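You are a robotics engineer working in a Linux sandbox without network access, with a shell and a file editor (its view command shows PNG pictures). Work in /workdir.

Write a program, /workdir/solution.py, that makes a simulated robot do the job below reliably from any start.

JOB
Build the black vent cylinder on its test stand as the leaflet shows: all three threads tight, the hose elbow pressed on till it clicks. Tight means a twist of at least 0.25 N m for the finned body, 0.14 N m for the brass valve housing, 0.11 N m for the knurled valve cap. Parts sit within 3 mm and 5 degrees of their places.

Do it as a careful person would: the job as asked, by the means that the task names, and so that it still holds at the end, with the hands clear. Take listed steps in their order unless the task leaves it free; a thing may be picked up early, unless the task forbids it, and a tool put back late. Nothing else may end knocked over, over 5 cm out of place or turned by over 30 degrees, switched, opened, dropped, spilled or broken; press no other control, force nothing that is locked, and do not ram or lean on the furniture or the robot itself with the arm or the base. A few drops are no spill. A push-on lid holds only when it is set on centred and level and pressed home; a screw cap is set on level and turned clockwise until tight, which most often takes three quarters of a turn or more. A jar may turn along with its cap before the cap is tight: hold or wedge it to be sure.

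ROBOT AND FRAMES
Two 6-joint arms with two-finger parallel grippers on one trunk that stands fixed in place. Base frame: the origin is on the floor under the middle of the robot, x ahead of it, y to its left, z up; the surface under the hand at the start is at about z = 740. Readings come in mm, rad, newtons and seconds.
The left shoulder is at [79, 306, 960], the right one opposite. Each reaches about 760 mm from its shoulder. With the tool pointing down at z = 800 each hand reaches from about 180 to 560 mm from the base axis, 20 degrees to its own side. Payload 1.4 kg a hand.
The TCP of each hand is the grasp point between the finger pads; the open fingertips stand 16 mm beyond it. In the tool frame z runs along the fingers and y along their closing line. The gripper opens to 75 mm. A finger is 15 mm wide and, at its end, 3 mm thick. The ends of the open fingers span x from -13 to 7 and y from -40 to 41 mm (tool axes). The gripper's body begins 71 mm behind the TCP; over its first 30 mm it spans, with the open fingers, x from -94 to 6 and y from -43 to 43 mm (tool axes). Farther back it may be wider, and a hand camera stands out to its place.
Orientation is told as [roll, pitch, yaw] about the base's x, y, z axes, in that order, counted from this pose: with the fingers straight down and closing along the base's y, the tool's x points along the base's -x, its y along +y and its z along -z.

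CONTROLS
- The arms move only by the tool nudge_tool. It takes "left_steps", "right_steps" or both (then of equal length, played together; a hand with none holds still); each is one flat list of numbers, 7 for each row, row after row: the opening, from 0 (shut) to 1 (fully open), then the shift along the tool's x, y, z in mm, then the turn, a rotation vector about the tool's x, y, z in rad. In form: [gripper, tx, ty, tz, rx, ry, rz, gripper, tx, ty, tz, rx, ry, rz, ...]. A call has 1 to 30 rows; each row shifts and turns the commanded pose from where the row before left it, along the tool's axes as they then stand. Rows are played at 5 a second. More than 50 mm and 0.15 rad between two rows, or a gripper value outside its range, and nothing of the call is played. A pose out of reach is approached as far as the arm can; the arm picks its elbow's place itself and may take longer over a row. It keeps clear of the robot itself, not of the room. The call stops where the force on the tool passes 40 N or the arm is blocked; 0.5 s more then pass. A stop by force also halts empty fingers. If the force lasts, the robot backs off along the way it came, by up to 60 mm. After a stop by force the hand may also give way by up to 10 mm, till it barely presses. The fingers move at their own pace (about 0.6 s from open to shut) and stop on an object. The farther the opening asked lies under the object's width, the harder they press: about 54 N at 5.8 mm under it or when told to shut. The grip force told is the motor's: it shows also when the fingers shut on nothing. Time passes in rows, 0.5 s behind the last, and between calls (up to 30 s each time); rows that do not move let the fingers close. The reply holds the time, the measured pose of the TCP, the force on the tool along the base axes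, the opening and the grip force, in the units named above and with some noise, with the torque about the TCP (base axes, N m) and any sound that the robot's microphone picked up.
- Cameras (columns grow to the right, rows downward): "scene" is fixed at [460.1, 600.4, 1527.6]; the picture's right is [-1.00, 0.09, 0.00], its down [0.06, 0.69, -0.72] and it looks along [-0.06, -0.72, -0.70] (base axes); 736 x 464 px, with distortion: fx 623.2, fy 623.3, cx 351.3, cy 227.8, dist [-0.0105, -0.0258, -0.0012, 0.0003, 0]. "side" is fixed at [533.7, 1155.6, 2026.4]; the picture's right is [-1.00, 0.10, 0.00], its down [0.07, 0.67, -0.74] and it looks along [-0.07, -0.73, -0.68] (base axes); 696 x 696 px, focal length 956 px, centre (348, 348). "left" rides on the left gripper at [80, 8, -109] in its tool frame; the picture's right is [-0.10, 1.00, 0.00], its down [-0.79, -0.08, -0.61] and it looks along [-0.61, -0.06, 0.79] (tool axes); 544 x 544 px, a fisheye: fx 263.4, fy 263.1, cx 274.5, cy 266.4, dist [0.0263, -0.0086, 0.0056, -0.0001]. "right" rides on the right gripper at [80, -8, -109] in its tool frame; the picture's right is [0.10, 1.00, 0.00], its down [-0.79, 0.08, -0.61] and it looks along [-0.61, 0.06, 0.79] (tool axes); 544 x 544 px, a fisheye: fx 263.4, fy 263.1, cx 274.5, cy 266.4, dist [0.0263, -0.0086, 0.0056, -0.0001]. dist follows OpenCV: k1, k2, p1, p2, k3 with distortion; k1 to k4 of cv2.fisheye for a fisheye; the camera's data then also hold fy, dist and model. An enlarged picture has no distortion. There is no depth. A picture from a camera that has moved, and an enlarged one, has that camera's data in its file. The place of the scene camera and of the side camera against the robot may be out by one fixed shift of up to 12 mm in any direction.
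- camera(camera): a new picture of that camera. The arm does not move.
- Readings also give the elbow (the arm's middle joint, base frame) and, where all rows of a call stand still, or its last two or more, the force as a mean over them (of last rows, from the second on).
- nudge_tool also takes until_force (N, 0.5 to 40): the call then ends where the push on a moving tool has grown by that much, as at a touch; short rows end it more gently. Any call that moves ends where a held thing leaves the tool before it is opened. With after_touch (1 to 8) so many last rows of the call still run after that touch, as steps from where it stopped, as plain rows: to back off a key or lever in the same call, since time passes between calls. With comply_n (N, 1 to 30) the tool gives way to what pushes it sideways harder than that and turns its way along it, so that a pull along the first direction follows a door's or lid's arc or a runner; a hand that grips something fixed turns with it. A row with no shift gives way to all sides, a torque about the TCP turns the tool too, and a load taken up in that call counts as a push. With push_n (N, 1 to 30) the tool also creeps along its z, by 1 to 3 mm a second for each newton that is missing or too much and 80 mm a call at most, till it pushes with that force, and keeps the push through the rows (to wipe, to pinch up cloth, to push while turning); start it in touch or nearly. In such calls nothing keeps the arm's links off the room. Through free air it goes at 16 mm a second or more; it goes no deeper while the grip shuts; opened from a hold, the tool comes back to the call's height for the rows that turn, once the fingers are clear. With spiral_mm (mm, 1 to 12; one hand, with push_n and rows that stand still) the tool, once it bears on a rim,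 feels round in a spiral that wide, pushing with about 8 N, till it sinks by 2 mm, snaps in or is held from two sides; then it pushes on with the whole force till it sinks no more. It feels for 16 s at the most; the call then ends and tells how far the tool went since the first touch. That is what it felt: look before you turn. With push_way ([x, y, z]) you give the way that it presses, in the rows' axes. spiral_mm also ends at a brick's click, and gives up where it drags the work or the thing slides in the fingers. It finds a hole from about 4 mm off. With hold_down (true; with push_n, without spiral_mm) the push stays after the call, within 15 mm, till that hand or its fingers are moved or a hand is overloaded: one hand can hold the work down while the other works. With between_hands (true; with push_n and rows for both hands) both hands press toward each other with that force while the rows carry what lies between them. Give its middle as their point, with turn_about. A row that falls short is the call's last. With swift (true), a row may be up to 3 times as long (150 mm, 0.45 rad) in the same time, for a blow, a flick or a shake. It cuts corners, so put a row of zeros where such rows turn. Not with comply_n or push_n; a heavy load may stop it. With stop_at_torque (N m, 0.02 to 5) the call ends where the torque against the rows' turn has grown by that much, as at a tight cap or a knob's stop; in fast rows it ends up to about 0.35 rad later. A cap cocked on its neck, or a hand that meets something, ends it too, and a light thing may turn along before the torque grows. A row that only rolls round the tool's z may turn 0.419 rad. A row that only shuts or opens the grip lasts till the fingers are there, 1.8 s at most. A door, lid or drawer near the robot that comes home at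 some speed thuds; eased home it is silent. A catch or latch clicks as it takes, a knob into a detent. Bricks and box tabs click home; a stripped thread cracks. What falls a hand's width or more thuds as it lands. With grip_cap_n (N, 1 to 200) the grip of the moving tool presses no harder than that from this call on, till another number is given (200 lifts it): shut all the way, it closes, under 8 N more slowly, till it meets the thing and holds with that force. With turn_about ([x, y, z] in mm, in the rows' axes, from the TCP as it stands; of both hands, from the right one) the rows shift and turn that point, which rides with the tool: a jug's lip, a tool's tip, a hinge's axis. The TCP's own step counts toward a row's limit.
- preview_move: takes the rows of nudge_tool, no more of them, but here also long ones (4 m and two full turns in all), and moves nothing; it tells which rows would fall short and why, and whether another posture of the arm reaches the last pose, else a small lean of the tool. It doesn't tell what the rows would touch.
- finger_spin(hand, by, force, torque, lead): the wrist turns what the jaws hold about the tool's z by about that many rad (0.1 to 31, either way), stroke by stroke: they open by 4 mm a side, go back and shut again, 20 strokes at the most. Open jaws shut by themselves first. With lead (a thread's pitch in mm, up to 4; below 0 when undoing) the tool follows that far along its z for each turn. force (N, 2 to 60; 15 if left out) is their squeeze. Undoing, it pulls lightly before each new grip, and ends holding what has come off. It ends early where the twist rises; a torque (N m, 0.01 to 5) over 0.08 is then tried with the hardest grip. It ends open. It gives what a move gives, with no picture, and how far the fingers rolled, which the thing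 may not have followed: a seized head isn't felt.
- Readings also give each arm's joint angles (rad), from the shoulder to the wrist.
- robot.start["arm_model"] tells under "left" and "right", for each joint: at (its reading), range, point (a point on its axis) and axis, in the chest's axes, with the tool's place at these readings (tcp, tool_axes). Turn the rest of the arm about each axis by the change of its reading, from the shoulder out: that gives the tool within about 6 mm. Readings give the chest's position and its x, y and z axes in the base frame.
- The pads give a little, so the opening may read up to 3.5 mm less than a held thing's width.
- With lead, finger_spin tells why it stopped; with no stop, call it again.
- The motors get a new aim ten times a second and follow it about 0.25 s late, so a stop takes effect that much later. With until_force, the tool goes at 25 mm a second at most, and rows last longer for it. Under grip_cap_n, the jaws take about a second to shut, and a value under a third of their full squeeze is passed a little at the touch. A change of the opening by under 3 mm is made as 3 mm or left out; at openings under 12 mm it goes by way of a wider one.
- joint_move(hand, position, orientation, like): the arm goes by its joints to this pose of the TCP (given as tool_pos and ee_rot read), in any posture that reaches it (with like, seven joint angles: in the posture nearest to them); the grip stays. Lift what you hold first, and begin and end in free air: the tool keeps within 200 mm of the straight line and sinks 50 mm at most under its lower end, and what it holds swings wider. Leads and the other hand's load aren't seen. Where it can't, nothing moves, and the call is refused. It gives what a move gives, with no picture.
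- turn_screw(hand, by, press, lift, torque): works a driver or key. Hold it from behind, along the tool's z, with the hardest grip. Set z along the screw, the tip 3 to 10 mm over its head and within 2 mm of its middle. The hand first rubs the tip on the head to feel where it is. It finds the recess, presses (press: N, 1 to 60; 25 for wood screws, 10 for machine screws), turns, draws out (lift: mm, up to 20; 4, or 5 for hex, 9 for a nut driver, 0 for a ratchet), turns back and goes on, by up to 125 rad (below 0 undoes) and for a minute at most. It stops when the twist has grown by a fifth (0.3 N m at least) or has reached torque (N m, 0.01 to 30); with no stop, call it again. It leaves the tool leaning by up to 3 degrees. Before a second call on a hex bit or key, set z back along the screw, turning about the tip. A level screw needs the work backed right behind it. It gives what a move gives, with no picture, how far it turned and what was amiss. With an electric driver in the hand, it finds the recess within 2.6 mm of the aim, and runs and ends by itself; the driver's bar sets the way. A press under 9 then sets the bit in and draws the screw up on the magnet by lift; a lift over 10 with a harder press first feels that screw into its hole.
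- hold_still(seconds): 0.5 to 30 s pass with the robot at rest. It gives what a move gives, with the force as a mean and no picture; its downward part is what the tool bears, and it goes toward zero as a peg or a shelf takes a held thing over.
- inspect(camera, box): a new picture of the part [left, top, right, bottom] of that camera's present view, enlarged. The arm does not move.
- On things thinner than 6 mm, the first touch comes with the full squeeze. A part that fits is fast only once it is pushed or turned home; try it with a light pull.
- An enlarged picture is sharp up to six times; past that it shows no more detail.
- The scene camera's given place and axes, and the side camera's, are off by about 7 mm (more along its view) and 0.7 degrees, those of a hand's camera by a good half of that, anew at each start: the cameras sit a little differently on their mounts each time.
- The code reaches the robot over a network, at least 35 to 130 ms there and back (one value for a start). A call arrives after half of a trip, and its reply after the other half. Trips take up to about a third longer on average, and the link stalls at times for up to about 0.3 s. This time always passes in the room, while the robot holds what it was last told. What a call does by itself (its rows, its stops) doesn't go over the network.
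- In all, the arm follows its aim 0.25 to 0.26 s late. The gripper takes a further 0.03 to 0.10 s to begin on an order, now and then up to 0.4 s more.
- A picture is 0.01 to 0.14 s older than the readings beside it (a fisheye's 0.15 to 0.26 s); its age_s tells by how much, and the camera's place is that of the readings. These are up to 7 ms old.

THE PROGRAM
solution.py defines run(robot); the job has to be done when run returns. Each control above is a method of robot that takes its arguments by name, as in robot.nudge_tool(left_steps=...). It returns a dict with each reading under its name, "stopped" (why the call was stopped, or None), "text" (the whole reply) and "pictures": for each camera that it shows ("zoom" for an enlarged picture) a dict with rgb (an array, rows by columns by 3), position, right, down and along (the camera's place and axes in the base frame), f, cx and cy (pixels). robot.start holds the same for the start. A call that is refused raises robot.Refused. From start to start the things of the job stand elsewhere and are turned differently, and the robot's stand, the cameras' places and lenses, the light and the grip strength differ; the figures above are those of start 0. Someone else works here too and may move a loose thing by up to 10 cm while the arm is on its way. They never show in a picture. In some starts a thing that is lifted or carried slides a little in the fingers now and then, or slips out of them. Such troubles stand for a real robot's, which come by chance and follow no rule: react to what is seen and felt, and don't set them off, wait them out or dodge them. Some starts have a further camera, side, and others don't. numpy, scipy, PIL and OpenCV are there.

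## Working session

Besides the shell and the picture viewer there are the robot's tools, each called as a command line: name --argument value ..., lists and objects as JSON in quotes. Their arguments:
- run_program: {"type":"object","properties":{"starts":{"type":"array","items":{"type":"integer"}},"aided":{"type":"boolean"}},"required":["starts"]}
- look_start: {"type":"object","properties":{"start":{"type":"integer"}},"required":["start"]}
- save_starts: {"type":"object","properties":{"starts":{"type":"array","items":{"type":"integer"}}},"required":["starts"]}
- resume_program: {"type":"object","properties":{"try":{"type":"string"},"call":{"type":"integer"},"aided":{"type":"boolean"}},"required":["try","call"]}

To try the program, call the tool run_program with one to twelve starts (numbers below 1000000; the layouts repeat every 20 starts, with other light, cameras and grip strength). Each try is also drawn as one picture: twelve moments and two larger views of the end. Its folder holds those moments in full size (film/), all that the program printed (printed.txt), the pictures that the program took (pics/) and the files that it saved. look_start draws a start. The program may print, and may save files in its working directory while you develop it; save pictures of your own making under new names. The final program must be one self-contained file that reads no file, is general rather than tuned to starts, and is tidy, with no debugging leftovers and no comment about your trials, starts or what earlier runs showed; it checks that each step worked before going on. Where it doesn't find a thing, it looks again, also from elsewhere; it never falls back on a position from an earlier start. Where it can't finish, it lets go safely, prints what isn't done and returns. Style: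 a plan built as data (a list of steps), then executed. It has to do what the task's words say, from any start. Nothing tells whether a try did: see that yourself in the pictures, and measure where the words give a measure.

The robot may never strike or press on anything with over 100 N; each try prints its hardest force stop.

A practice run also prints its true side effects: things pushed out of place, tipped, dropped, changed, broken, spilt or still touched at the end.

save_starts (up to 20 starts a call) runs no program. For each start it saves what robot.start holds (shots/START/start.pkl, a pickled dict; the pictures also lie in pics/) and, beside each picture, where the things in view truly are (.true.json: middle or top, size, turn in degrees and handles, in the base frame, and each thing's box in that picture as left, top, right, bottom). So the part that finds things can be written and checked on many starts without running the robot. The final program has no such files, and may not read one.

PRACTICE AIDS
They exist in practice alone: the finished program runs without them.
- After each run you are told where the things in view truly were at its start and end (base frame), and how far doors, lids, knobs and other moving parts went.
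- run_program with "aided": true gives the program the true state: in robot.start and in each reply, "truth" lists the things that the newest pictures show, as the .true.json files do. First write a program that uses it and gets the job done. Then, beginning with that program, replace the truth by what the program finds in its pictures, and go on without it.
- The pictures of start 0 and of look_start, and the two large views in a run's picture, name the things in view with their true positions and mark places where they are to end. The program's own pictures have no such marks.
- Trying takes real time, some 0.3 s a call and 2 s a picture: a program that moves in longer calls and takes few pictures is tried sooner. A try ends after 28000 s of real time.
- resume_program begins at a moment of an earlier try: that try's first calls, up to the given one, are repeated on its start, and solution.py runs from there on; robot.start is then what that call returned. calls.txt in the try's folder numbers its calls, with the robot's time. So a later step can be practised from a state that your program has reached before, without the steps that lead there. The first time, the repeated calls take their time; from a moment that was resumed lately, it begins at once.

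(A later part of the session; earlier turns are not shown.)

```bash
cd /workdir; cat src/p5*.py src/p6*.py
```

```text
# --------------------------------------------------------------------------------------------------------- arms

LINKS = np.array([[20, 0, 0], [0, 0, 264], [-60, 0, 245], [0, 0, 74], [0, 0, 0], [44, 0, 166.3]])
AXES = np.eye(3)[[2, 1, 1, 1, 0, 2]]
LOWEST = np.array([-2.4, -1.45, .42, -1.46, -1.46, -1.98])
HIGHEST = np.array([2.4, 1.98, 2.98, 1.46, 1.46, 1.98])
EASE = np.array([.2, .2, .5, .2, .3, .2])
WRIST_MOTOR = 76
STIFFNESS = np.array([80, 80, 80, 10, 10, 10])
DOWN = np.diag([-1., 1., -1.])
PINCH = np.array([-1., 0., 8.])
FINGERTIP = np.array([(-8., 0., 16.), (6., 0., 16.)])
PLATFORM = Block(pose((0, 0, 0)), 890, 0, (150, 450))
SELF_GUARD = 54    # the robot may keep the palm as far as this from its own platform
FINGER_BALLS = np.array([(0, 1, 12, 4), (-2, 2, 2, 5), (1, 4, -12, 6), (-16, 4, -12, 8), (-4, 8, -30, 10),
                         (-28, 8, -30, 12), (-9, 13, -52, 15), (-35, 13, -52, 15), (-60, 13, -56, 14)], float)
PALM = list(itertools.product((-10, -44, -78), (-27, 0, 27), (-77,)))
HAND_BALLS = np.array([*((*point, 19) for point in PALM), (-85, 0, -103, 22),
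                       *((-44, 0, z, 32) for z in (-115, -150, -185)), (15, 0, -110, 15), (50, 0, -115, 15)], float)


def chain(q):
    """The tool's pose, and the places and axes of the joints, in the arm's own frame."""
    R, p, places, axes = np.eye(3), np.zeros(3), [], []
    for turn, axis, link in zip(rot(AXES * q[:, None]), AXES, LINKS):
        places.append(p)
        axes.append(R @ axis)
        R = R @ turn
        p = p + R @ link
    return pose(p, R), np.array(places), np.array(axes)


def jacobian(q, point):
    _, places, axes = chain(q)
    return np.c_[np.cross(axes, point - places), axes].T


def angles(T):
    """The joint angles for a pose of the tool; the elbow comes out straight if it lies too far."""
    wrist = apply(T, -LINKS[5])
    yaw = bearing(wrist)
    R = rot(-yaw * UP) @ T[:3, :3]
    pitch = np.arctan2(R[0, 2], R[2, 2]) % TURN
    out = np.hypot(*wrist[:2]) - LINKS[0, 0] - LINKS[3, 2] * np.sin(pitch)
    up = wrist[2] - LINKS[3, 2] * np.cos(pitch)
    upper, fore = np.linalg.norm(LINKS[1:3], axis=1)
    bend = np.arccos(np.clip((out ** 2 + up ** 2 - upper ** 2 - fore ** 2) / (2 * upper * fore), -1, 1))
    shoulder = np.arctan2(out, up) - np.arctan2(fore * np.sin(bend), upper + fore * np.cos(bend))
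    elbow = bend - np.arctan2(LINKS[2, 0], LINKS[2, 2])
    return np.array([yaw, shoulder, elbow, pitch - shoulder - elbow, -np.arcsin(R[1, 2]), np.arctan2(*R[1, :2])])


def hand_pose(pinch, yaw, lean):
    """The hand with its fingertips round a point, pointing down but leaning out toward yaw."""
    R = rot(UP * yaw) @ rot([0, -lean, 0]) @ DOWN
    return pose(pinch - R @ PINCH, R)


def grasp_pose(low, yaw, lean):
    """The hand round an upright axis, with its fingertips reaching down to the point low."""
    return hand_pose(low + UP * ((16 - PINCH[2]) * np.cos(lean) + (6 - PINCH[0]) * np.sin(lean)), yaw, lean)


class Joints(Frame):
    """An arm's chain; its errors are those of the joint readings."""
    q = offsets = np.zeros(6)

    def correct(self, error):
        self.offsets = self.offsets + error
        self.T = chain(self.q + self.offsets)[0]

    def own_slopes(self, point):
        return jacobian(self.q + self.offsets, point)


class Arm:
    """One arm. Poses are true ones as far as the filter knows; joint angles are those that the motors read."""

    def __init__(self, cell, name):
        self.cell, self.name, self.side = cell, name, 1 if name == "left" else -1
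        self.root = pose((60, 300 * self.side, 960))
        kalman, start = cell.kalman, cell.robot.start
        self.base = Frame(kalman, None, self.root, (7, 7, 7, .01, .01, .01))
        self.play = Frame(kalman, self.base, spread=(0, 0, 0, 0, 0, .0025))
        self.joints = Joints(kalman, self.play, spread=np.full(6, .03))
        self.hand = Frame(kalman, self.joints, spread=(.4, .4, .4, .002, .002, .002))
        self.camera = Camera(kalman, name, start["pictures"][name], self.hand, self.root @ self.reading(start),
                             (4, 4, 4, .006, .006, .006))
        self.command, self.sag, self.opening, self.held = self.reading(start), np.zeros(6), WIDEST, None
        self.read(start)
        self.goal, self.retreat, self.fell_short, self.failed_grasps = self.hand.pose(), None, False, []

    @property
    def other(self):
        return next(arm for arm in self.cell.arms if arm is not self)

    def reading(self, reply):
        R = Rotation.from_euler("xyz", reply[self.name + "_ee_rot"]).as_matrix() @ DOWN
        return inv(self.root) @ pose(reply[self.name + "_tool_pos"], R)

    def read(self, reply):
        q = angles(self.reading(reply))
        change, self.joints.q = q - self.joints.q, q
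        self.joints.correct(0)
        self.play.relax(np.exp(-abs(change[0]) / .002))
        self.hand.relax(np.exp(-2 * np.linalg.norm(change)))
        self.width, self.moment = reply[self.name + "_width"], np.array(reply[self.name + "_moment"])

    def facing(self, point):
        return bearing(point - self.base.place())

    def reach(self, point):
        return np.linalg.norm((point - self.base.place()) * FLAT, axis=-1)

    def solve(self, T):
        return angles(inv(self.play.pose()) @ T @ inv(self.hand.T)) - self.joints.offsets

    def pose_at(self, q):
        return self.play.pose() @ chain(q + self.joints.offsets)[0] @ self.hand.T

    def balls(self, q, opening, laden=True):
        """Spheres (x, y, z, radius) that fill the fingers, the hand, the arm and, if laden, what it holds."""
        T, places, axes = chain(q + self.joints.offsets)
        finger = FINGER_BALLS + (0, opening / 2, 0, 0)
        hand = np.vstack([finger, finger * (1, -1, 1, 1), HAND_BALLS, (88, 8 * self.side, -121, 18)])
        links = [np.linspace(places[k], places[k + 1], n) for k, n in ((1, 6), (2, 7), (3, 3))]
        links = np.vstack([*links, places[4] - WRIST_MOTOR * axes[4]])[2:]
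        centres, radii = np.vstack([apply(T, hand[:, :3]), links]), np.r_[hand[:, 3], np.full(len(links), 38)]
        if self.held and laden:
            points = self.held.kind.shape.points
            load = apply(T @ self.held.T, points[::len(points) // 40])
            centres, radii = np.vstack([centres, load]), np.r_[radii, np.zeros(len(load))]
        return np.c_[apply(self.play.pose(), centres), radii]

    def clearance(self, blocks, opening, beside=None, dip=0.):
        """A function that tells the gap to the blocks, the table and the other arm at given joint angles."""
        others = self.other.balls(self.other.joints.q if beside is None else beside, self.other.opening)
        berth = 15 if beside is None else 0

        def gap(q):
            if np.any(q < LOWEST) or np.any(q > HIGHEST):
                return -np.inf
            balls = self.balls(q, opening, laden=not dip)
            centres, radii = balls[:, :3], balls[:, 3]
            distances = [centres[:, 2] - TABLE + dip, (cdist(centres, others[:, :3]) - others[:, 3]).min(1) - berth,
                         *(block.distance(centres) for block in (PLATFORM, *blocks))]
            return (np.min(distances, 0) - radii).min() if (distances[0] - radii).min() > dip - 2 else -np.inf
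        return gap

    def effort(self, gap, *poses):
        """How cramped the worst of some poses is, by its gap and the joints' limits; infinite if it cannot be had."""
        worst = 0
        for T, q in zip(poses, map(self.solve, poses)):
            room, play = gap(q), np.minimum(q - LOWEST, HIGHEST - q)
            if room < 2 or play.min() < .05:
                return np.inf
            room = min(room, PLATFORM.distance(apply(T, PALM)).min() - SELF_GUARD)
            worst = max(worst, max(18 - room, 0) / 8 + 4 * np.maximum(EASE - play, 0).sum() + .15 * np.abs(q[4:]).sum())
        return worst

    def misgivings(self, T):
        """The toll on a grasp that is like some that have failed."""
        return 1.5 * sum(np.linalg.norm(twist_to(G, T) * (1, 1, 1, 90, 90, 90)) < 45 for G in self.failed_grasps)

    def route(self, goal, margin):
        """Joint angles at the corners of a way to goal that keeps a margin to everything; empty if there is none."""
        gap = self.clearance(self.cell.blocks(self.held), self.width)
        stations = [angles(hand_pose(reach * heading(yaw) + UP * up, yaw, lean))
                    for yaw in (self.joints.q[0], goal[0], (self.joints.q[0] + goal[0]) / 2)
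                    for reach, up, lean in ((220, 20, .2), (280, 90, .6), (350, -20, .3), (420, 130, .8),
                                            (500, -40, .6), (540, 90, .9))]
        stations += [np.clip(q + (turn, -rise, 0, rise / 2, 0, 0), LOWEST + .05, HIGHEST - .05)
                     for q in (self.joints.q, goal) for turn in (-.35, 0, .35) for rise in (.1, .4, .75)]
        nodes = np.array([np.clip(self.joints.q, LOWEST, HIGHEST), goal, *stations])
        margins = np.minimum([gap(q) for q in nodes], margin)
        cost = cdist(nodes, nodes) + .3
        cost[:, 2:][:, margins[2:] < margin] = np.inf
        while np.isfinite(margins[1]):
            lengths, before = dijkstra(cost, indices=0, return_predecessors=True)
            if np.isinf(lengths[1]):
                break
            way = [1]
            while way[0]:
                way.insert(0, before[way[0]])
            for a, b in zip(way, way[1:]):
                steps = np.linspace(nodes[a], nodes[b], int(20 * cost[a, b]))[1:-1]
                if any(gap(q) < min(margins[a], margins[b]) - 3 for q in steps):
                    cost[a, b] = np.inf
                    break
            else:
                return list(nodes[way])
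        return []

    def target(self, q, force=np.zeros(3)):
        """The pose to command for the soft joints to rest at q while they bear what is held and push with a force."""
        T = chain(q)[0]
        point = apply(T @ self.held.T, UP * self.held.kind.height / 2) if self.held else apply(T, PINCH)
        load = force + UP * (self.held.kind.weight if self.held else 0)
        return chain(q + self.sag + load @ jacobian(q, point)[:3] / 1000 / STIFFNESS)[0]

    def follow(self, path, force=np.zeros(3), **options):
        """Runs through joint angles, one a row. Tells of a stop."""
        rows = []
        for q in [*path, path[-1]]:
            target = self.target(q, force)
            step = twist_to(self.command, target)
            for share in range(int(max(np.linalg.norm(step[:3]) / 48, np.linalg.norm(step[3:]) / .145)) + 1, 0, -1):
                following = between(self.command, target, 1 / share)
                rows += [self.opening / WIDEST, *twist_to(np.eye(4), inv(self.command) @ following)]
                self.command = following
        self.goal = self.pose_at(path[-1])
        for first in range(0, len(rows), 210):
            stop = self.nudge(rows[first:first + 210], **options)
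            if stop or self.fell_short:
                return stop
        return None

    def nudge(self, rows, **options):
        reply = self.cell.call("nudge_tool", **{self.name + "_steps": [float(value) for value in rows]}, **options)
        self.fell_short = "as far as the arm can" in reply["text"]
        if reply["stopped"] or self.fell_short:
            self.command, self.goal = self.reading(reply), self.hand.pose()
        return reply["stopped"]

    def grip(self, opening, force=FULL):
        if self.opening != min(opening, WIDEST):
            self.opening = min(opening, WIDEST)
            self.nudge(2 * [self.opening / WIDEST, 0, 0, 0, 0, 0, 0], grip_cap_n=force)

    def go(self, path, force=np.zeros(3)):
        stop = self.follow(path, force)
        if stop:
            raise Trouble(f"the {self.name} arm was stopped: {stop}")

    def glide(self, T, pace=12., force=np.zeros(3)):
        """Goes straight to T, by pace mm a row."""
        step = twist_to(self.goal, T)
        count = int(max(np.linalg.norm(step[:3]), 150 * np.linalg.norm(step[3:])) / pace) + 1
        self.go([self.solve(between(self.goal, T, (k + 1) / count)) for k in range(count)], force)

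    def trim(self, T, gain=.7):
        """Learns from how far the soft joints have come to rest off T."""
        self.sag = np.clip(self.sag + gain * (self.solve(T) - self.joints.q), -.1, .1)

    def settle(self, T, tolerance=1.):
        """Goes straight to T through free air and corrects till it is there."""
        sag = self.sag
        self.glide(T)
        for _ in range(6):
            if self.fell_short or np.linalg.norm(twist_to(self.hand.pose(), T) * (1, 1, .7, 40, 40, 20)) < tolerance:
                break
            self.trim(T)
            self.glide(T)
        if np.linalg.norm(self.hand.place() - T[:3, 3]) > 10:
            self.sag = sag
            raise Trouble(f"the {self.name} hand does not get to its place")

    def travel(self, T):
        """Goes to T round whatever is in the way."""
        corners, path = self.route(self.solve(T), 22) or self.route(self.solve(T), 12), []
        if not corners:
            raise Trouble(f"the {self.name} arm has no free way")
        self.sag = np.zeros(6)
        self.command = self.target(self.joints.q)
        for a, b in zip(corners, corners[1:]):
            step = twist_to(chain(a)[0], chain(b)[0])
            u = np.linspace(0, 1, int(max(np.linalg.norm(step[:3]) / 26, np.linalg.norm(step[3:]) / .09)) + 3)[1:]
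            path += list(a + np.outer(u * u * (3 - 2 * u), b - a))
        self.go(path)
        if np.linalg.norm(self.hand.place() - T[:3, 3]) > 30:
            raise Trouble(f"the {self.name} arm did not arrive")

    def withdraw(self):
        """Leaves the work by the way that the hand came."""
        if self.retreat is not None:
            self.glide(self.hand.pose())
            if not self.held:
                self.grip(max(self.width + 20, self.opening))
            self.glide(self.retreat)
        self.retreat = None


# ---------------------------------------------------------------------------------------- looking at the work cell

LEEWAY = np.diag([1, 1, 1.5, .015, .015, .015]) ** 2
ON_TABLE = np.array([1, 1, 0, 0, 0, 0])
PATIENCE = 700    # calls to the robot that one attempt at a step may take
FARTHEST = 720    # no hand gets at a thing that lies farther than this from its shoulder
SPAN = 60
TILES = [np.array([x, y, TABLE]) for x in (290, 530, 770) for y in range(-600, 601, 4 * SPAN)]
CORNERS = np.array([(-1, -1, 0), (-1, 1, 0), (1, 1, 0), (1, -1, 0)])


class Cell:
    """The robot and all that it knows of the table."""

    def __init__(self, robot):
        self.robot, self.kalman = robot, Filter()
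        self.arms = [Arm(self, "left"), Arm(self, "right")]
        self.cameras = [Camera(self.kalman, name, picture, None, np.eye(4), (9, 9, 9, .012, .012, .012))
                        for name, picture in robot.start["pictures"].items() if name in ("scene", "side")]
        self.cameras += [arm.camera for arm in self.arms]
        self.things = {name: Thing(self.kalman, name) for name in KINDS}
        self.stand = self.things["stand"]
        self.stack, self.fixtures, self.bounds, self.label_hint = [self.stand], [], None, np.zeros(3)
        self.shots, self.resting, self.heard, self.patience = {}, True, "", PATIENCE

    @property
    def surveyed(self):
        return self.bounds is not None

    def call(self, control, **arguments):
        self.patience -= 1
        if self.patience < 0:
            raise Trouble("it makes no headway")
        try:
            reply = getattr(self.robot, control)(**arguments)
        except self.robot.Refused as refusal:
            raise Trouble(f"{control} was refused: {refusal}") from refusal
        if "left_tool_pos" in reply:
            self.shots, self.resting = {}, control == "hold_still"
            self.heard += "".join(line for line in reply["text"].splitlines() if line.startswith("heard"))
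            for arm in self.arms:
                arm.read(reply)
        return reply

    def rest(self):
        if not self.resting:
            self.call("hold_still", seconds=.5)

    def others(self, *but):
        return [thing for thing in self.things.values() if thing.known and thing not in but]

    def loose(self):
        """The parts that still stand about."""
        return [thing for thing in self.others(*self.stack) if thing.kind.hold and not thing.parent]

    def nearest_arm(self, thing):
        return min(self.arms, key=lambda arm: arm.reach(thing.place()))

    def stir(self):
        """Allows for the stand to have shifted, and for what it bears to have rocked and turned on the pipe."""
        self.stand.loosen((.4, .4, 0, 0, 0, .005))
        for thing in self.stack[1:2]:
            thing.loosen((.2, .2, 0, .006, .006, 0))
        for thing in self.stack[1:]:
            thing.unsettle(.3)

    def blocks(self, *but):
        return self.fixtures + [block for thing in self.others(*but) for block in thing.blocks()]

    def screens(self, camera, points, *but):
        """The hands and things that may hide some of the points (camera frame) from a camera."""
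        near = [(hand_shape(arm.width + 3.5), arm.hand, 1.) for arm in self.arms]
        near += [(thing.kind.shape, thing, .5) for thing in self.others(*but)]
        near = [(shape, inv(frame.pose()) @ camera.pose(), grow) for shape, frame, grow in near]
        return [(shape, M, grow) for shape, M, grow in near if shape.hides(M[:3, 3], apply(M, points), 5).any()]

    def zoom(self, camera, pixels, margin):
        box = np.clip([pixels.min(0) - margin, pixels.max(0) + margin], 0, camera.lens.size)
        return View(self.call("inspect", camera=camera.name, box=box.ravel().tolist())["pictures"]["zoom"], camera)

    def bearing_on(self, thing, camera):
        """The thing's pose in the camera's frame, and how that changes with the filter's states."""
        to_camera, place = inv(camera.pose()), thing.place()
        return to_camera @ thing.pose(), np.kron(np.eye(2), to_camera[:3, :3]) @ (thing.slopes(place)
                                                                                  - camera.slopes(place))

    def sight(self, thing, camera):
        """Fits a thing in an enlarged picture and learns from it.

        Tells how clearly it showed, about 1 for a good view; 0 if it did not, and None if it could not.
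        """
        self.rest()
        kind, (M, H) = thing.kind, self.bearing_on(thing, camera)
        spread = H @ self.kalman.P @ H.T
        screens = self.screens(camera, apply(M, kind.shape.points), thing)
        points, pixels, _, share = camera.lens.trace(kind.shape, M, screens)
        if share < .25:
            return None
        shift = camera.lens.slopes(M[:3, 3])
        view = self.zoom(camera, pixels, 3 * np.sqrt(np.diag(shift @ spread[:3, :3] @ shift.T)) + 12)
        view = view.suited(kind, points[:, 2].mean(), 4)
        axis = np.r_[0, 0, 0, M[:3, 2]]
        spins = kind.spins(2.5 * np.sqrt(axis @ spread @ axis))
        narrow = np.eye(6) - np.outer(axis, axis) * (1 - 1 / len(spins))
        seen = fit(view, kind, M, 3 * narrow @ spread @ narrow.T + LEEWAY, spins, screens)
        if seen.quality < .7 * kind.clear:
            return 0
        thing.T = spun(thing.T, seen.spin)
        thing.unsettle(abs(seen.spin))
        doubt = np.repeat([.0005 * M[2, 3] + .1 * kind.shape.step + .05 * np.linalg.norm(seen.twist[:3]),
                           .002 + .1 * np.linalg.norm(seen.twist[3:])], 3)
        damping = np.linalg.inv(np.eye(6) + seen.information * doubt ** 2)
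        self.kalman.update(H, damping @ seen.information, damping @ seen.evidence)
        return seen.quality / kind.clear * (view.prominence(seen.pixels) if kind.grain else 1)

    def look(self, thing, cameras=None):
        """Sights a thing with all cameras and tells the best result."""
        results = [self.sight(thing, camera) for camera in cameras or self.cameras]
        return max((result for result in results if result is not None), default=None)

    def tile(self, camera, middle):
        """An enlarged picture of a square of the table, or None if the camera does not see it."""
        key = (camera.name, *middle)
        if key not in self.shots:
            steps = np.linspace(-2.3 * SPAN, 2.3 * SPAN, 7)
            points = apply(inv(camera.pose()), middle + list(itertools.product(steps, steps, (0, 40))))
            pixels = camera.lens.project(points)
            shown = camera.lens.inside(pixels)
            self.shots[key] = self.zoom(camera, pixels[shown], 10) if shown.sum() > 8 else None
        return self.shots[key]

    def picture(self, camera):
        if camera.name not in self.shots:
            self.shots[camera.name] = View(self.call("camera", camera=camera.name)["pictures"][camera.name], camera)
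        return self.shots[camera.name]

    def candidates(self, thing, camera, tiles, postures):
        """The poses in which a camera suggests that a thing rests on the tiles, the likeliest first."""
        to_camera, found = inv(camera.pose()), []
        outlines = [apply(other.pose(), other.kind.shape.points) for other in self.others(thing)]
        for middle in tiles:
            taken = [apply(to_camera, points[points[:, 2] > middle[2] - 1]) for points in outlines
                     if points[:, 2].max() > middle[2]]
            view = self.picture(camera) if thing.kind.extent > 25 else self.tile(camera, middle)
            for spot in middle + SPAN * CORNERS if view else ():
                if camera.lens.inside(camera.lens.project(apply(to_camera, spot)), -20):
                    found += scan(view, thing.kind, spot, postures, SPAN, taken)
            if view and thing.kind.extent <= 25:
                view.cache.clear()
        distinct = []
        for _, T in sorted(found, key=lambda entry: -entry[0]):
            twins = [other for other in distinct if np.linalg.norm((other - T)[:3, 3]) < thing.kind.height + 15]
            if len(distinct) < 5 and len(twins) < 3 and all(np.linalg.norm((other - T)[:3, :3]) > .9 or
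                                                            other[:3, 2] @ T[:3, 2] < .85 for other in twins):
                distinct.append(T)
        return distinct

    def suppose(self, thing, T, camera):
        """Takes it that a thing is where one camera suggests. Tells how clearly the cameras then see it there."""
        step, spread = thing.kind.shape.step, 60 * ON_TABLE
        if self.surveyed:
            spread = spread + ((0, 0, 6, .02, .02, 0) if upright(T) else (0, 0, 6, .08, .08, .15))
        thing.put(None, T, spread, spin=3 * step / thing.kind.extent)
        if self.surveyed and self.nearest_arm(thing).reach(apply(T, thing.kind.shape.points)).min() > FARTHEST:
            return 0
        M, H = self.bearing_on(thing, camera)
        ray = unit(M[:3, 3])
        self.kalman.update(H[:3], (np.eye(3) - np.outer(ray, ray)) / (2 * step) ** 2, np.zeros(3))
        results = [self.sight(thing, camera)]
        results += [self.sight(thing, other) for other in self.cameras if results[0] and other is not camera]
        results = [result for result in results if result is not None]
        middle = apply(thing.pose(), UP * thing.kind.height / 2)
        is_label = thing.kind.grain and self.stand.blocks()[0].distance(middle) < 1
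        return np.mean(results) if np.count_nonzero(results) > 1 and not is_label else 0

    def suppose_seated(self, thing):
        """Takes it that a part has fallen into its seat. Tells how clearly the best two cameras see it there."""
        guide, height = thing.seat
        thing.put(guide.axis, pose(UP * height), (.7, .7, 3, .06, .06, 0), spin=TURN)
        clearness = np.mean(sorted(self.sight(thing, camera) or 0 for camera in self.cameras)[-2:])
        thing.put(None, thing.pose(), (1, 1, 1, .02, .02, 0), spin=.2)
        return .85 * clearness

    def guesses(self, thing, tiles, postures):
        """Yields lists of suppositions: on the table and then, for a lost part, in its seat or on top of something."""
        def suggested(spots, ways):
            for camera in self.cameras:
                yield [partial(self.suppose, thing, T, camera) for T in self.candidates(thing, camera, spots, ways)]

        yield from suggested(tiles, postures)
        if thing.seat:
            yield [partial(self.suppose_seated, thing)]
        if self.surveyed and thing is not self.stand:
            yield from suggested([self.stand.place() + 19 * UP, self.things["board"].place() + 18 * UP,
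                                  self.stack[-1].place() + (self.stack[-1].kind.height + 2) * UP],
                                 [raised(T, -6) for T in postures])

    def find(self, thing, tiles, postures, least=0.):
        """Keeps the clearest match that two cameras agree on, if it is clearer than least."""
        self.rest()
        thing.known = False
        before = self.kalman.save()
        clearest, after = least, before
        for guesses in self.guesses(thing, tiles, postures):
            for guess in guesses:
                clearness, enough = guess(), .95 if upright(thing.pose()) else 1.1
                if clearness > clearest:
                    clearest, after = clearness, self.kalman.save()
                self.kalman.restore(before)
                if clearness > enough:
                    break
            if clearest > .8:
                break
        self.kalman.restore(after)
```

```bash
cd /workdir; cat src/p7*.py src/p8*.py
```

```text
# ------------------------------------------------------------------------------------------------------- survey

LOOKOUTS = [(.1, 260, .55), (.7, 240, .5), (-.45, 280, .6), (.2, 400, .7), (.3, 240, .3)]
EXERCISES = [(330, 960, 0, .25), (340, 940, .9, .3), (380, 950, -.9, .4), (450, 950, 0, .9), (260, 930, .3, .1)]


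def lookout(arm, outward, reach, lean, inward=0.):
    yaw = arm.side * outward
    return hand_pose(arm.base.place() + reach * heading(yaw) + 85 * UP, yaw - arm.side * inward, lean)


def park(cell, station=LOOKOUTS[0]):
    homes = {arm: lookout(arm, *station) for arm in cell.arms}
    for arm in sorted(cell.arms, key=lambda arm: not arm.route(arm.solve(homes[arm]), 22)):
        if np.linalg.norm(homes[arm] - arm.goal) > 15:
            arm.travel(homes[arm])


def locate(cell, *names):
    """Finds the things that are not known, from one pair of lookouts after another."""
    for station, least in zip(LOOKOUTS + LOOKOUTS[:1], (.72, .68, .64, .58, .52, 0)):
        missing = [cell.things[name] for name in names if not cell.things[name].known]
        if not missing:
            return
        park(cell, station)
        for thing in missing:
            fallen = cell.surveyed or station != LOOKOUTS[0]
            cell.find(thing, TILES, thing.kind.postures(fallen), least)
    for name in names:
        if not cell.things[name].known:
            raise Trouble(f"the {name} is nowhere to be seen")


def exercise(arm):
    """Looks at the nearest things in several postures. Tells whether they showed where they were expected."""
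    cell, home, results = arm.cell, arm.goal, []
    marks = sorted(cell.others(cell.things["leaflet"]), key=lambda thing: arm.reach(thing.place()))[:4]
    facing = np.clip(arm.side * np.mean([arm.facing(thing.place()) for thing in marks]), -.7, .5) * arm.side
    for reach, height, turn, lean in EXERCISES:
        place = arm.base.place() * FLAT + reach * heading(facing - .2 * turn) + UP * height
        arm.travel(hand_pose(place, facing + turn, lean))
        results += [cell.sight(thing, arm.camera) for thing in marks]
    arm.travel(home)
    return sum(map(bool, results)) > 4 + 4 * results.count(0)


def calibrate(cell):
    """Learns where the hands and the cameras truly are."""
    for _ in range(3):
        for frame in cell.kalman.frames:
            frame.loosen(frame.spread / 3)
        for thing in cell.others():
            thing.loosen(4 * ON_TABLE)
            thing.unsettle(.03)
            cell.look(thing)
        if all([exercise(arm) for arm in cell.arms]):
            return


def barb_way(cell):
    """The way in which the leaflet has the barb point: to the right of one who faces the stand's label."""
    stand, evidence = cell.stand, 0
    for side, camera in itertools.product((-1, 1), cell.cameras):
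        face = np.array([[(x, 49.7 * side, z) for x in np.linspace(-28, 28, 80)] for z in (8, 9, 10, 11)])
        squareness = side * unit(apply(inv(stand.pose()), camera.place()) - face[0, 40])[1]
        points = apply(inv(camera.pose()) @ stand.pose(), face)
        pixels = camera.lens.project(points[0])
        if squareness > .2 and camera.lens.inside(pixels).all() and not cell.screens(camera, points[0], stand):
            cell.rest()
            view = cell.zoom(camera, pixels, 15)
            grey = view.sample(view.project(points), .7).mean(2)
            print_contrast = np.median(np.abs(grey[:, 2:] - grey[:, :-2])) / grey.mean()
            evidence += side * squareness * np.clip(print_contrast / .03 - 1, -1, 1)
    cell.label_hint = cell.label_hint / 2 - evidence * stand.pose()[:3, 0]
    return stand.pose()[:3, 0] * (1 if stand.pose()[:3, 0] @ cell.label_hint > 0 else -1)


def survey(cell):
    locate(cell, "washer", "board", "stand", "body", "sleeve")
    leaflet = cell.things["leaflet"]
    cell.find(leaflet, [tile for tile in TILES if tile[0] > 700],
              [spun(pose(), spin - TURN / 4) for spin in leaflet.kind.spins(1.1)])
    calibrate(cell)
    locate(cell, "cap", "housing", "elbow", "poppet", "spring")
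    barb_way(cell)
    cell.fixtures.append(Block(cell.things["washer"].pose(), 26, 28, at=-UP * KINDS["washer"].lift))
    outlines = np.vstack([apply(thing.pose(), thing.kind.shape.points) for thing in cell.others()])
    cell.bounds = ConvexHull(outlines[:, :2]).equations


def take_stock(cell):
    """Makes sure of where the stand and the loose parts are, since someone may have moved one."""
    park(cell)
    for thing in [cell.stand, *cell.loose()]:
        thing.loosen(ON_TABLE)
        results = []
        for camera in sorted(cell.cameras, key=lambda camera: np.linalg.norm(camera.place() - thing.place())):
            if not any(results):
                results.append(cell.sight(thing, camera))
        thing.known = any(results) or 0 not in results
    locate(cell, *(name for name, kind in KINDS.items() if kind.hold))


# -------------------------------------------------------------------------------------- taking and setting down

HOVER = 25.


@dataclass
class Grasp:
    arm: Arm
    hold: Hold
    T: np.ndarray    # the hand's pose in the thing's frame


def grasps(kind, T):
    """Yields (effort, hold, hand poses in the thing's frame) for each lean at which a thing at T may be taken."""
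    holds = [hold for hold in (kind.hold, kind.across) if hold]
    if upright(T) or kind.height < kind.radius:
        for hold, lean in itertools.product(holds, np.r_[.1:.6:.1, .6:1.02:.05]):
            low = max(hold.low, TABLE - 1 - T[2, 3])
            yield (abs(lean - .3) + lean * (low - hold.low) + .4 * (hold is kind.across), hold,
                   [grasp_pose(hold.centre * FLAT + UP * low, yaw, lean) for yaw in hold.yaws])
        return
    pinch, floor = apply(T, holds[-1].centre), max(apply(T, kind.shape.points)[:, 2].min(), TABLE) - .5
    for lean, skew, end in itertools.product(np.r_[-.6:.6:.2, .6:1.02:.1], (-.3, -.15, 0, .15, .3), (0, TURN / 2)):
        G = grasp_pose(pinch * FLAT + UP * floor, bearing(T[:3, 2]) + end + skew, lean)
        yield abs(lean + .2) + 6 * abs(skew), holds[-1], [inv(T) @ raised(G, max((pinch - apply(G, PINCH))[2], 0))]


def snatches(kind, T):
    """Like grasps, for a fallen thing that lies too far or too awkwardly for any of those."""
    points = apply(T, kind.shape.points)
    for yaw, (depth, under) in itertools.product(ALL_ROUND, ((2, 2), (8, 2), (2, 10), (8, 10), (kind.height / 2, 10))):
        ahead, aside, height = (points @ rot(UP * yaw)).T
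        near = aside[ahead < ahead.min() + depth + 10]
        if np.ptp(near) < WIDEST - 8 and depth < .6 * np.ptp(ahead):
            low = rot(UP * yaw) @ (ahead.min() + depth, near.min() + np.ptp(near) / 2,
                                   max(height.mean() - under, height.min(), TABLE))
            yield (10 / depth + 5 / under, Snatch(kind.hold.low, np.ptp(near), kind.hold.squeeze / 3),
                   [inv(T) @ grasp_pose(low, yaw, lean) for lean in (.2, .5, .7, .85, .92, .96, 1.)])


def best_spin(arm, thing, grasp, places, spins):
    """(effort, spin) for the turn about its axis in which a thing is best brought to places in that grasp."""
    cell = arm.cell
    stack = [block for part in cell.stack for block in part.kind.blocks(raised(part.pose(), -22))]
    gap = arm.clearance(cell.blocks(thing, *cell.stack) + stack, thing.hold.opening, dip=15)
    return min((arm.effort(gap, *(spun(T, spin) @ grasp for T in places)), spin) for spin in spins)


def best_grasp(arms, thing, T, places=(), spins=(0,), shifts=(), ways=grasps):
    """The grasp that best suits a thing at T, at places and at shifts; None if there is none."""
    options = []
    shifts = [shift + UP * rise for shift in (0, *shifts) for rise in (0, thing.kind.headroom + HOVER)]
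    blocks = [block for block in arms[0].cell.blocks(thing) if block.distance(T[:3, 3]) > 2]
    for arm, (toll, hold, choices) in itertools.product(arms, ways(thing.kind, T)):
        gap = arm.clearance(blocks, hold.opening, dip=15)
        efforts = toll + np.array([arm.effort(gap, *(pose(at) @ G for at in shifts)) + 6 * abs(G[2, 1])
                                   + arm.misgivings(G) for G in T @ choices])
        for k in np.argsort(efforts)[:1 if len(spins) > 1 else None]:
            if np.isfinite(efforts[k]):
                options.append((efforts[k] + best_spin(arm, thing, choices[k], places, spins)[0],
                                Grasp(arm, hold, choices[k])))
    effort, grasp = min(options, key=lambda option: option[0], default=(np.inf, None))
    return grasp if np.isfinite(effort) else None


def close_on(thing, grasp):
    """Comes down round a thing and shuts the fingers on it."""
    arm, hold, cell = grasp.arm, grasp.hold, grasp.arm.cell
    arm.failed_grasps.append(thing.pose() @ grasp.T)
    arm.grip(hold.opening)
    arm.travel(raised(thing.pose() @ grasp.T, thing.kind.headroom + HOVER))
    arm.retreat, results = arm.goal, []
    for height, tolerance in ((thing.kind.headroom + 8, 2.5), (4, 2.), (0, 1.)):
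        thing.loosen(.5 * ON_TABLE)
        results.append(cell.sight(thing, arm.camera) or cell.look(thing))
        if 0 in results and not (thing.kind.grain and any(results)):
            thing.known = False
            raise Trouble(f"the {thing.name} is no longer where it was")
        arm.settle(raised(thing.pose() @ grasp.T, height), tolerance)
    arm.grip(0, hold.squeeze)
    if not hold.fits(arm.width):
        thing.known = False
        raise Trouble(f"the fingers missed the {thing.name}")
    arm.failed_grasps.pop()


def follow_load(arm):
    """Looks how the held thing sits in the fingers by now. Tells whether it showed."""
    thing = arm.held
    if not thing.hold.fits(arm.width):
        raise Trouble(f"the {thing.name} has left the fingers")
    for slide in (1, 4, 10):
        saved = arm.cell.kalman.save()
        pivot = np.r_[np.cross((0, 1, 0), thing.T[:3, 3] - PINCH), 0, 1, 0]
        thing.loosen(slide * np.array([.3, .03, .4, .002, 0, .002]), slide * .008 * pivot)
        thing.unsettle(.02 * slide)
        seen = arm.cell.look(thing)
        if seen != 0:
            return seen
        arm.cell.kalman.restore(saved)
    return 0


def pick(thing, grasp):
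    close_on(thing, grasp)
    arm, thing.hold, thing.taken_from = grasp.arm, grasp.hold, thing.pose()
    doubt, T = 1 if upright(thing.pose()) else 3, inv(arm.hand.pose()) @ thing.pose()
    thing.put(arm.hand, thing.hold.settled(T), doubt * np.array([1, .25, 1, .006, .015, .006]), spin=.12)
    arm.held = thing
    arm.glide(raised(arm.goal, 45))
    arm.retreat = None
    follow_load(arm)


def let_go(arm, parent, T, spread):
    """Leaves the held thing at T in a parent frame and lifts the hand off it."""
    thing = arm.held
    arm.follow([arm.solve(arm.goal)], force=-UP * thing.kind.weight)
    arm.held = None
    arm.grip(thing.hold.opening)
    thing.put(parent, T, spread, spin=.1)
    arm.glide(raised(arm.goal, thing.kind.headroom + HOVER))
    arm.retreat = None


def tip_lift(thing):
    """How far the fingertips reach below the foot of a held thing."""
    return max(0, -apply(inv(thing.T), FINGERTIP)[:, 2].min())


def set_down(arm, T, spins):
    cell, thing = arm.cell, arm.held
    lift = tip_lift(thing)
    T = spun(T, best_spin(arm, thing, inv(thing.T), [raised(T, lift), raised(T, 45)], spins)[1])
    arm.travel(raised(T, 45) @ inv(thing.T))
    arm.retreat = arm.goal
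    for height in (20, 5):
        follow_load(arm)
        arm.settle(raised(T, lift + height) @ inv(thing.T), 1.5)
    arm.glide(raised(T, lift - 3) @ inv(thing.T), pace=3)
    let_go(arm, None, T, (3, 3, 0, 0, 0, 0 if upright(T) else .2))
    cell.look(thing)


def on_table(cell, points, margin):
    """Which points lie among the things as they were found, where the table is sure to be."""
    return (points[:, :2] @ cell.bounds[:, :2].T + cell.bounds[:, 2]).max(1) < margin


def free_places(cell, thing, T, avoid, arms):
    """Poses like T for a thing on the table, the best first: away from other things and from the points to avoid."""
    kind = thing.kind
    spots = np.array([(x, y, TABLE) for x in range(220, 660, 20) for y in range(-560, 561, 20)])
    spots = spots[on_table(cell, spots, 20)]
    room = np.min([block.distance(spots + 10 * UP) for block in cell.blocks(thing)]
                  + [cdist(spots, avoid).min(1) - 85 - .3 * kind.height], 0)
    room -= kind.extent if upright(T) else np.hypot(kind.extent, kind.height / 2)
    stretch = np.max([np.abs(arm.reach(spots) - 380) for arm in arms], 0)
    chosen = []
    for k in np.argsort(np.maximum(stretch, 70) - 3 * np.minimum(room, 50) - .3 * np.minimum(room, 120)):
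        if room[k] > 12 and len(chosen) < 6 and all(np.linalg.norm(spots[k] - spot) > 60 for spot in chosen):
            chosen.append(spots[k])
    foot = apply(T, UP * kind.height / 2) * FLAT + UP * apply(T, kind.shape.points)[:, 2].min()
    return [pose(spot - foot) @ T for spot in chosen]


def put_back(arm):
    """Sets the held thing on a free place of the table: upright if the grasp allows, or else as it was taken."""
    cell, thing = arm.cell, arm.held
    ways = [(np.eye(4), ALL_ROUND), *((swung(thing.taken_from, np.zeros(3), turn), [0]) for turn in ALL_ROUND[::3])]
    for posture, spins in ways:
        for T in free_places(cell, thing, posture, [cell.stand.place()], [arm]):
            if np.isfinite(best_spin(arm, thing, inv(thing.T), [raised(T, tip_lift(thing)), raised(T, 45)], spins)[0]):
                return set_down(arm, T, spins)
    raise Trouble(f"there is no place for the {thing.name}")


def set_aside(cell, thing, avoid, arms, suits=None):
    """Puts a thing on a free place of the table; suits, if given, tells which of its poses there would do."""
    turns, spins = (ALL_ROUND[::4], [0]) if suits or not upright(thing.pose()) else ([0], ALL_ROUND)
    ways = grasps if upright(thing.pose()) or best_grasp(cell.arms, thing, thing.pose()) else snatches
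    for place, turn in itertools.product(free_places(cell, thing, levelled(thing.pose()), avoid, arms), turns):
        T = swung(place, apply(place, UP * thing.kind.height / 2), turn)
        if not suits or suits(T):
            places = [raised(T, thing.kind.lift / 3), raised(T, 45)]
            grasp = best_grasp(cell.arms, thing, thing.pose(), places, spins, ways=ways)
            if grasp:
                pick(thing, grasp)
                set_down(grasp.arm, T, spins)
                return take_stock(cell)
    raise Trouble(f"no hand can move the {thing.name}")


def fetch(cell, thing, places, spins):
    """Picks a thing up so that it can be brought to the places, with a new grip on the way if need be."""
    def suits(T):
        return best_grasp(cell.arms, thing, T, places, spins)

    if not suits(thing.pose()):
        for other in sorted(cell.loose(), key=lambda other: np.linalg.norm(other.place() - thing.place()))[1:3]:
            if np.linalg.norm(other.place() - thing.place()) < 140 and not best_grasp(cell.arms, thing, thing.pose()):
                set_aside(cell, other, [cell.stand.place(), thing.place()], [cell.nearest_arm(other)])
    if not suits(thing.pose()):
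        set_aside(cell, thing, [cell.stand.place()], cell.arms, suits)
    grasp = suits(thing.pose())
    if not grasp:
        raise Trouble(f"no hand can bring the {thing.name} to the stand")
    pick(thing, grasp)
    return grasp.arm


# ---------------------------------------------------------------------------------------------- siting the stand

def site_costs(cell, points):
    """How badly each point would serve as the place of the stand, for one hand that turns and one that holds."""
    fixed = cell.blocks(cell.stand, *(thing for thing in cell.loose() if not thing.kind.lift))
    costs = []
    for turner in cell.arms:
        near, far = turner.reach(points), turner.other.reach(points)
        back = unit((turner.other.base.place() - points) * FLAT)
        room = np.max([np.min([block.distance(points + 155 * back @ rot(UP * turn) + 22 * UP) for block in fixed], 0)
                       for turn in (-.4, 0, .4)], 0)
        excess = [1.5 * (near - 420), 9 * (near - 500), 2 * (330 - near), far - 560, 9 * (far - 650), 2 * (460 - far),
                  8 * (45 - room)]
        costs.append(np.maximum(excess, 0).sum(0))
    return np.min(costs, 0)


def way_to_site(cell):
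    """The way along which to slide the stand to a good place, and the parts that stand in that way."""
    start = cell.stand.place()
    shifts = np.array([(x, y, 0) for x in range(-400, 201, 10) for y in range(-400, 401, 10)])
    shifts = shifts[on_table(cell, start + shifts, 5)]
    origin = np.abs(shifts).sum(1).argmin()
    pairs = KDTree(shifts).query_pairs(15, output_type="ndarray")
    a, b = np.vstack([pairs, pairs[:, ::-1]]).T
    weights = .4 * np.linalg.norm(shifts[a] - shifts[b], axis=1) + 50 * (a == origin)
    footprint, zones = Block(raised(cell.stand.pose(), -200), 700, 0, (60, 50)), {}
    for thing in cell.others(cell.stand):
        points = apply(thing.pose(), thing.kind.shape.points[::len(thing.kind.shape.points) // 70])
        gaps = footprint.distance(points - shifts[:, None]).min(1)
        margin = 13 + .3 * min(thing.kind.height, 130)
        zone = zones[thing] = gaps < min(margin, gaps[origin] - 1)
        movable = thing in cell.loose() and not thing.kind.lift
        weights += (110 if movable else 1e5) * (zone[b] & ~zone[a]) + np.clip(margin + 10 - gaps[b], 0, 10) / 10
    lengths, before = dijkstra(csr_matrix((weights, (a, b)), 2 * [len(shifts)]), indices=origin,
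                               return_predecessors=True)
    way = [np.argmin(lengths + site_costs(cell, start + shifts))]
    while way[0] != origin:
        way.insert(0, before[way[0]])
    return start + shifts[way], [thing for thing, zone in zones.items() if zone[way].any()]


def slide_stand(cell, way):
    """Draws the stand along by its pipe, bearing part of its weight."""
    stand = cell.stand
    grasp = best_grasp(cell.arms, stand, stand.pose(), shifts=way[::-4] - way[0])
    if not grasp and len(way) > 4:
        return slide_stand(cell, way[:len(way) * 2 // 3])
    if not grasp:
        raise Trouble("no hand can take hold of the stand")
    arm = grasp.arm
    close_on(stand, grasp)
    grip, anchor, pull = arm.goal, apply(arm.hand.pose(), PINCH), 3.
    for lift in (1.5, 3, 4.5, 6, 7, 8):
        arm.glide(grip, force=lift * UP)
    for point in way[::-2][::-1]:
        for _ in range(12):
            direction = unit((point - stand.place()) * FLAT + 1e-9)
            arm.glide(pose(point - way[0]) @ grip, pace=7, force=8 * UP + pull * direction)
            shift = (apply(arm.hand.pose(), PINCH) - anchor) * FLAT
            stand.T, anchor = pose(shift) @ stand.T, anchor + shift
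            stand.loosen((2, 2, 0, 0, 0, .02))
            lag = (point - stand.place()) @ direction
            pull = np.clip(pull + .12 * lag, 0, 16)
            arm.retreat = raised(arm.hand.pose(), stand.kind.headroom + HOVER)
            if lag < 8:
                break
        else:
            raise Trouble("the stand does not slide")
    arm.withdraw()


def site_stand(cell):
    for _ in range(10):
        take_stock(cell)
        way, blockers = way_to_site(cell)
        if len(way) < 3:
            return
        for thing in sorted(blockers, key=lambda thing: -thing.kind.height):
            set_aside(cell, thing, way, [cell.nearest_arm(thing)])
        if not blockers:
            slide_stand(cell, way)
    raise Trouble("the stand does not come to a good place")
```

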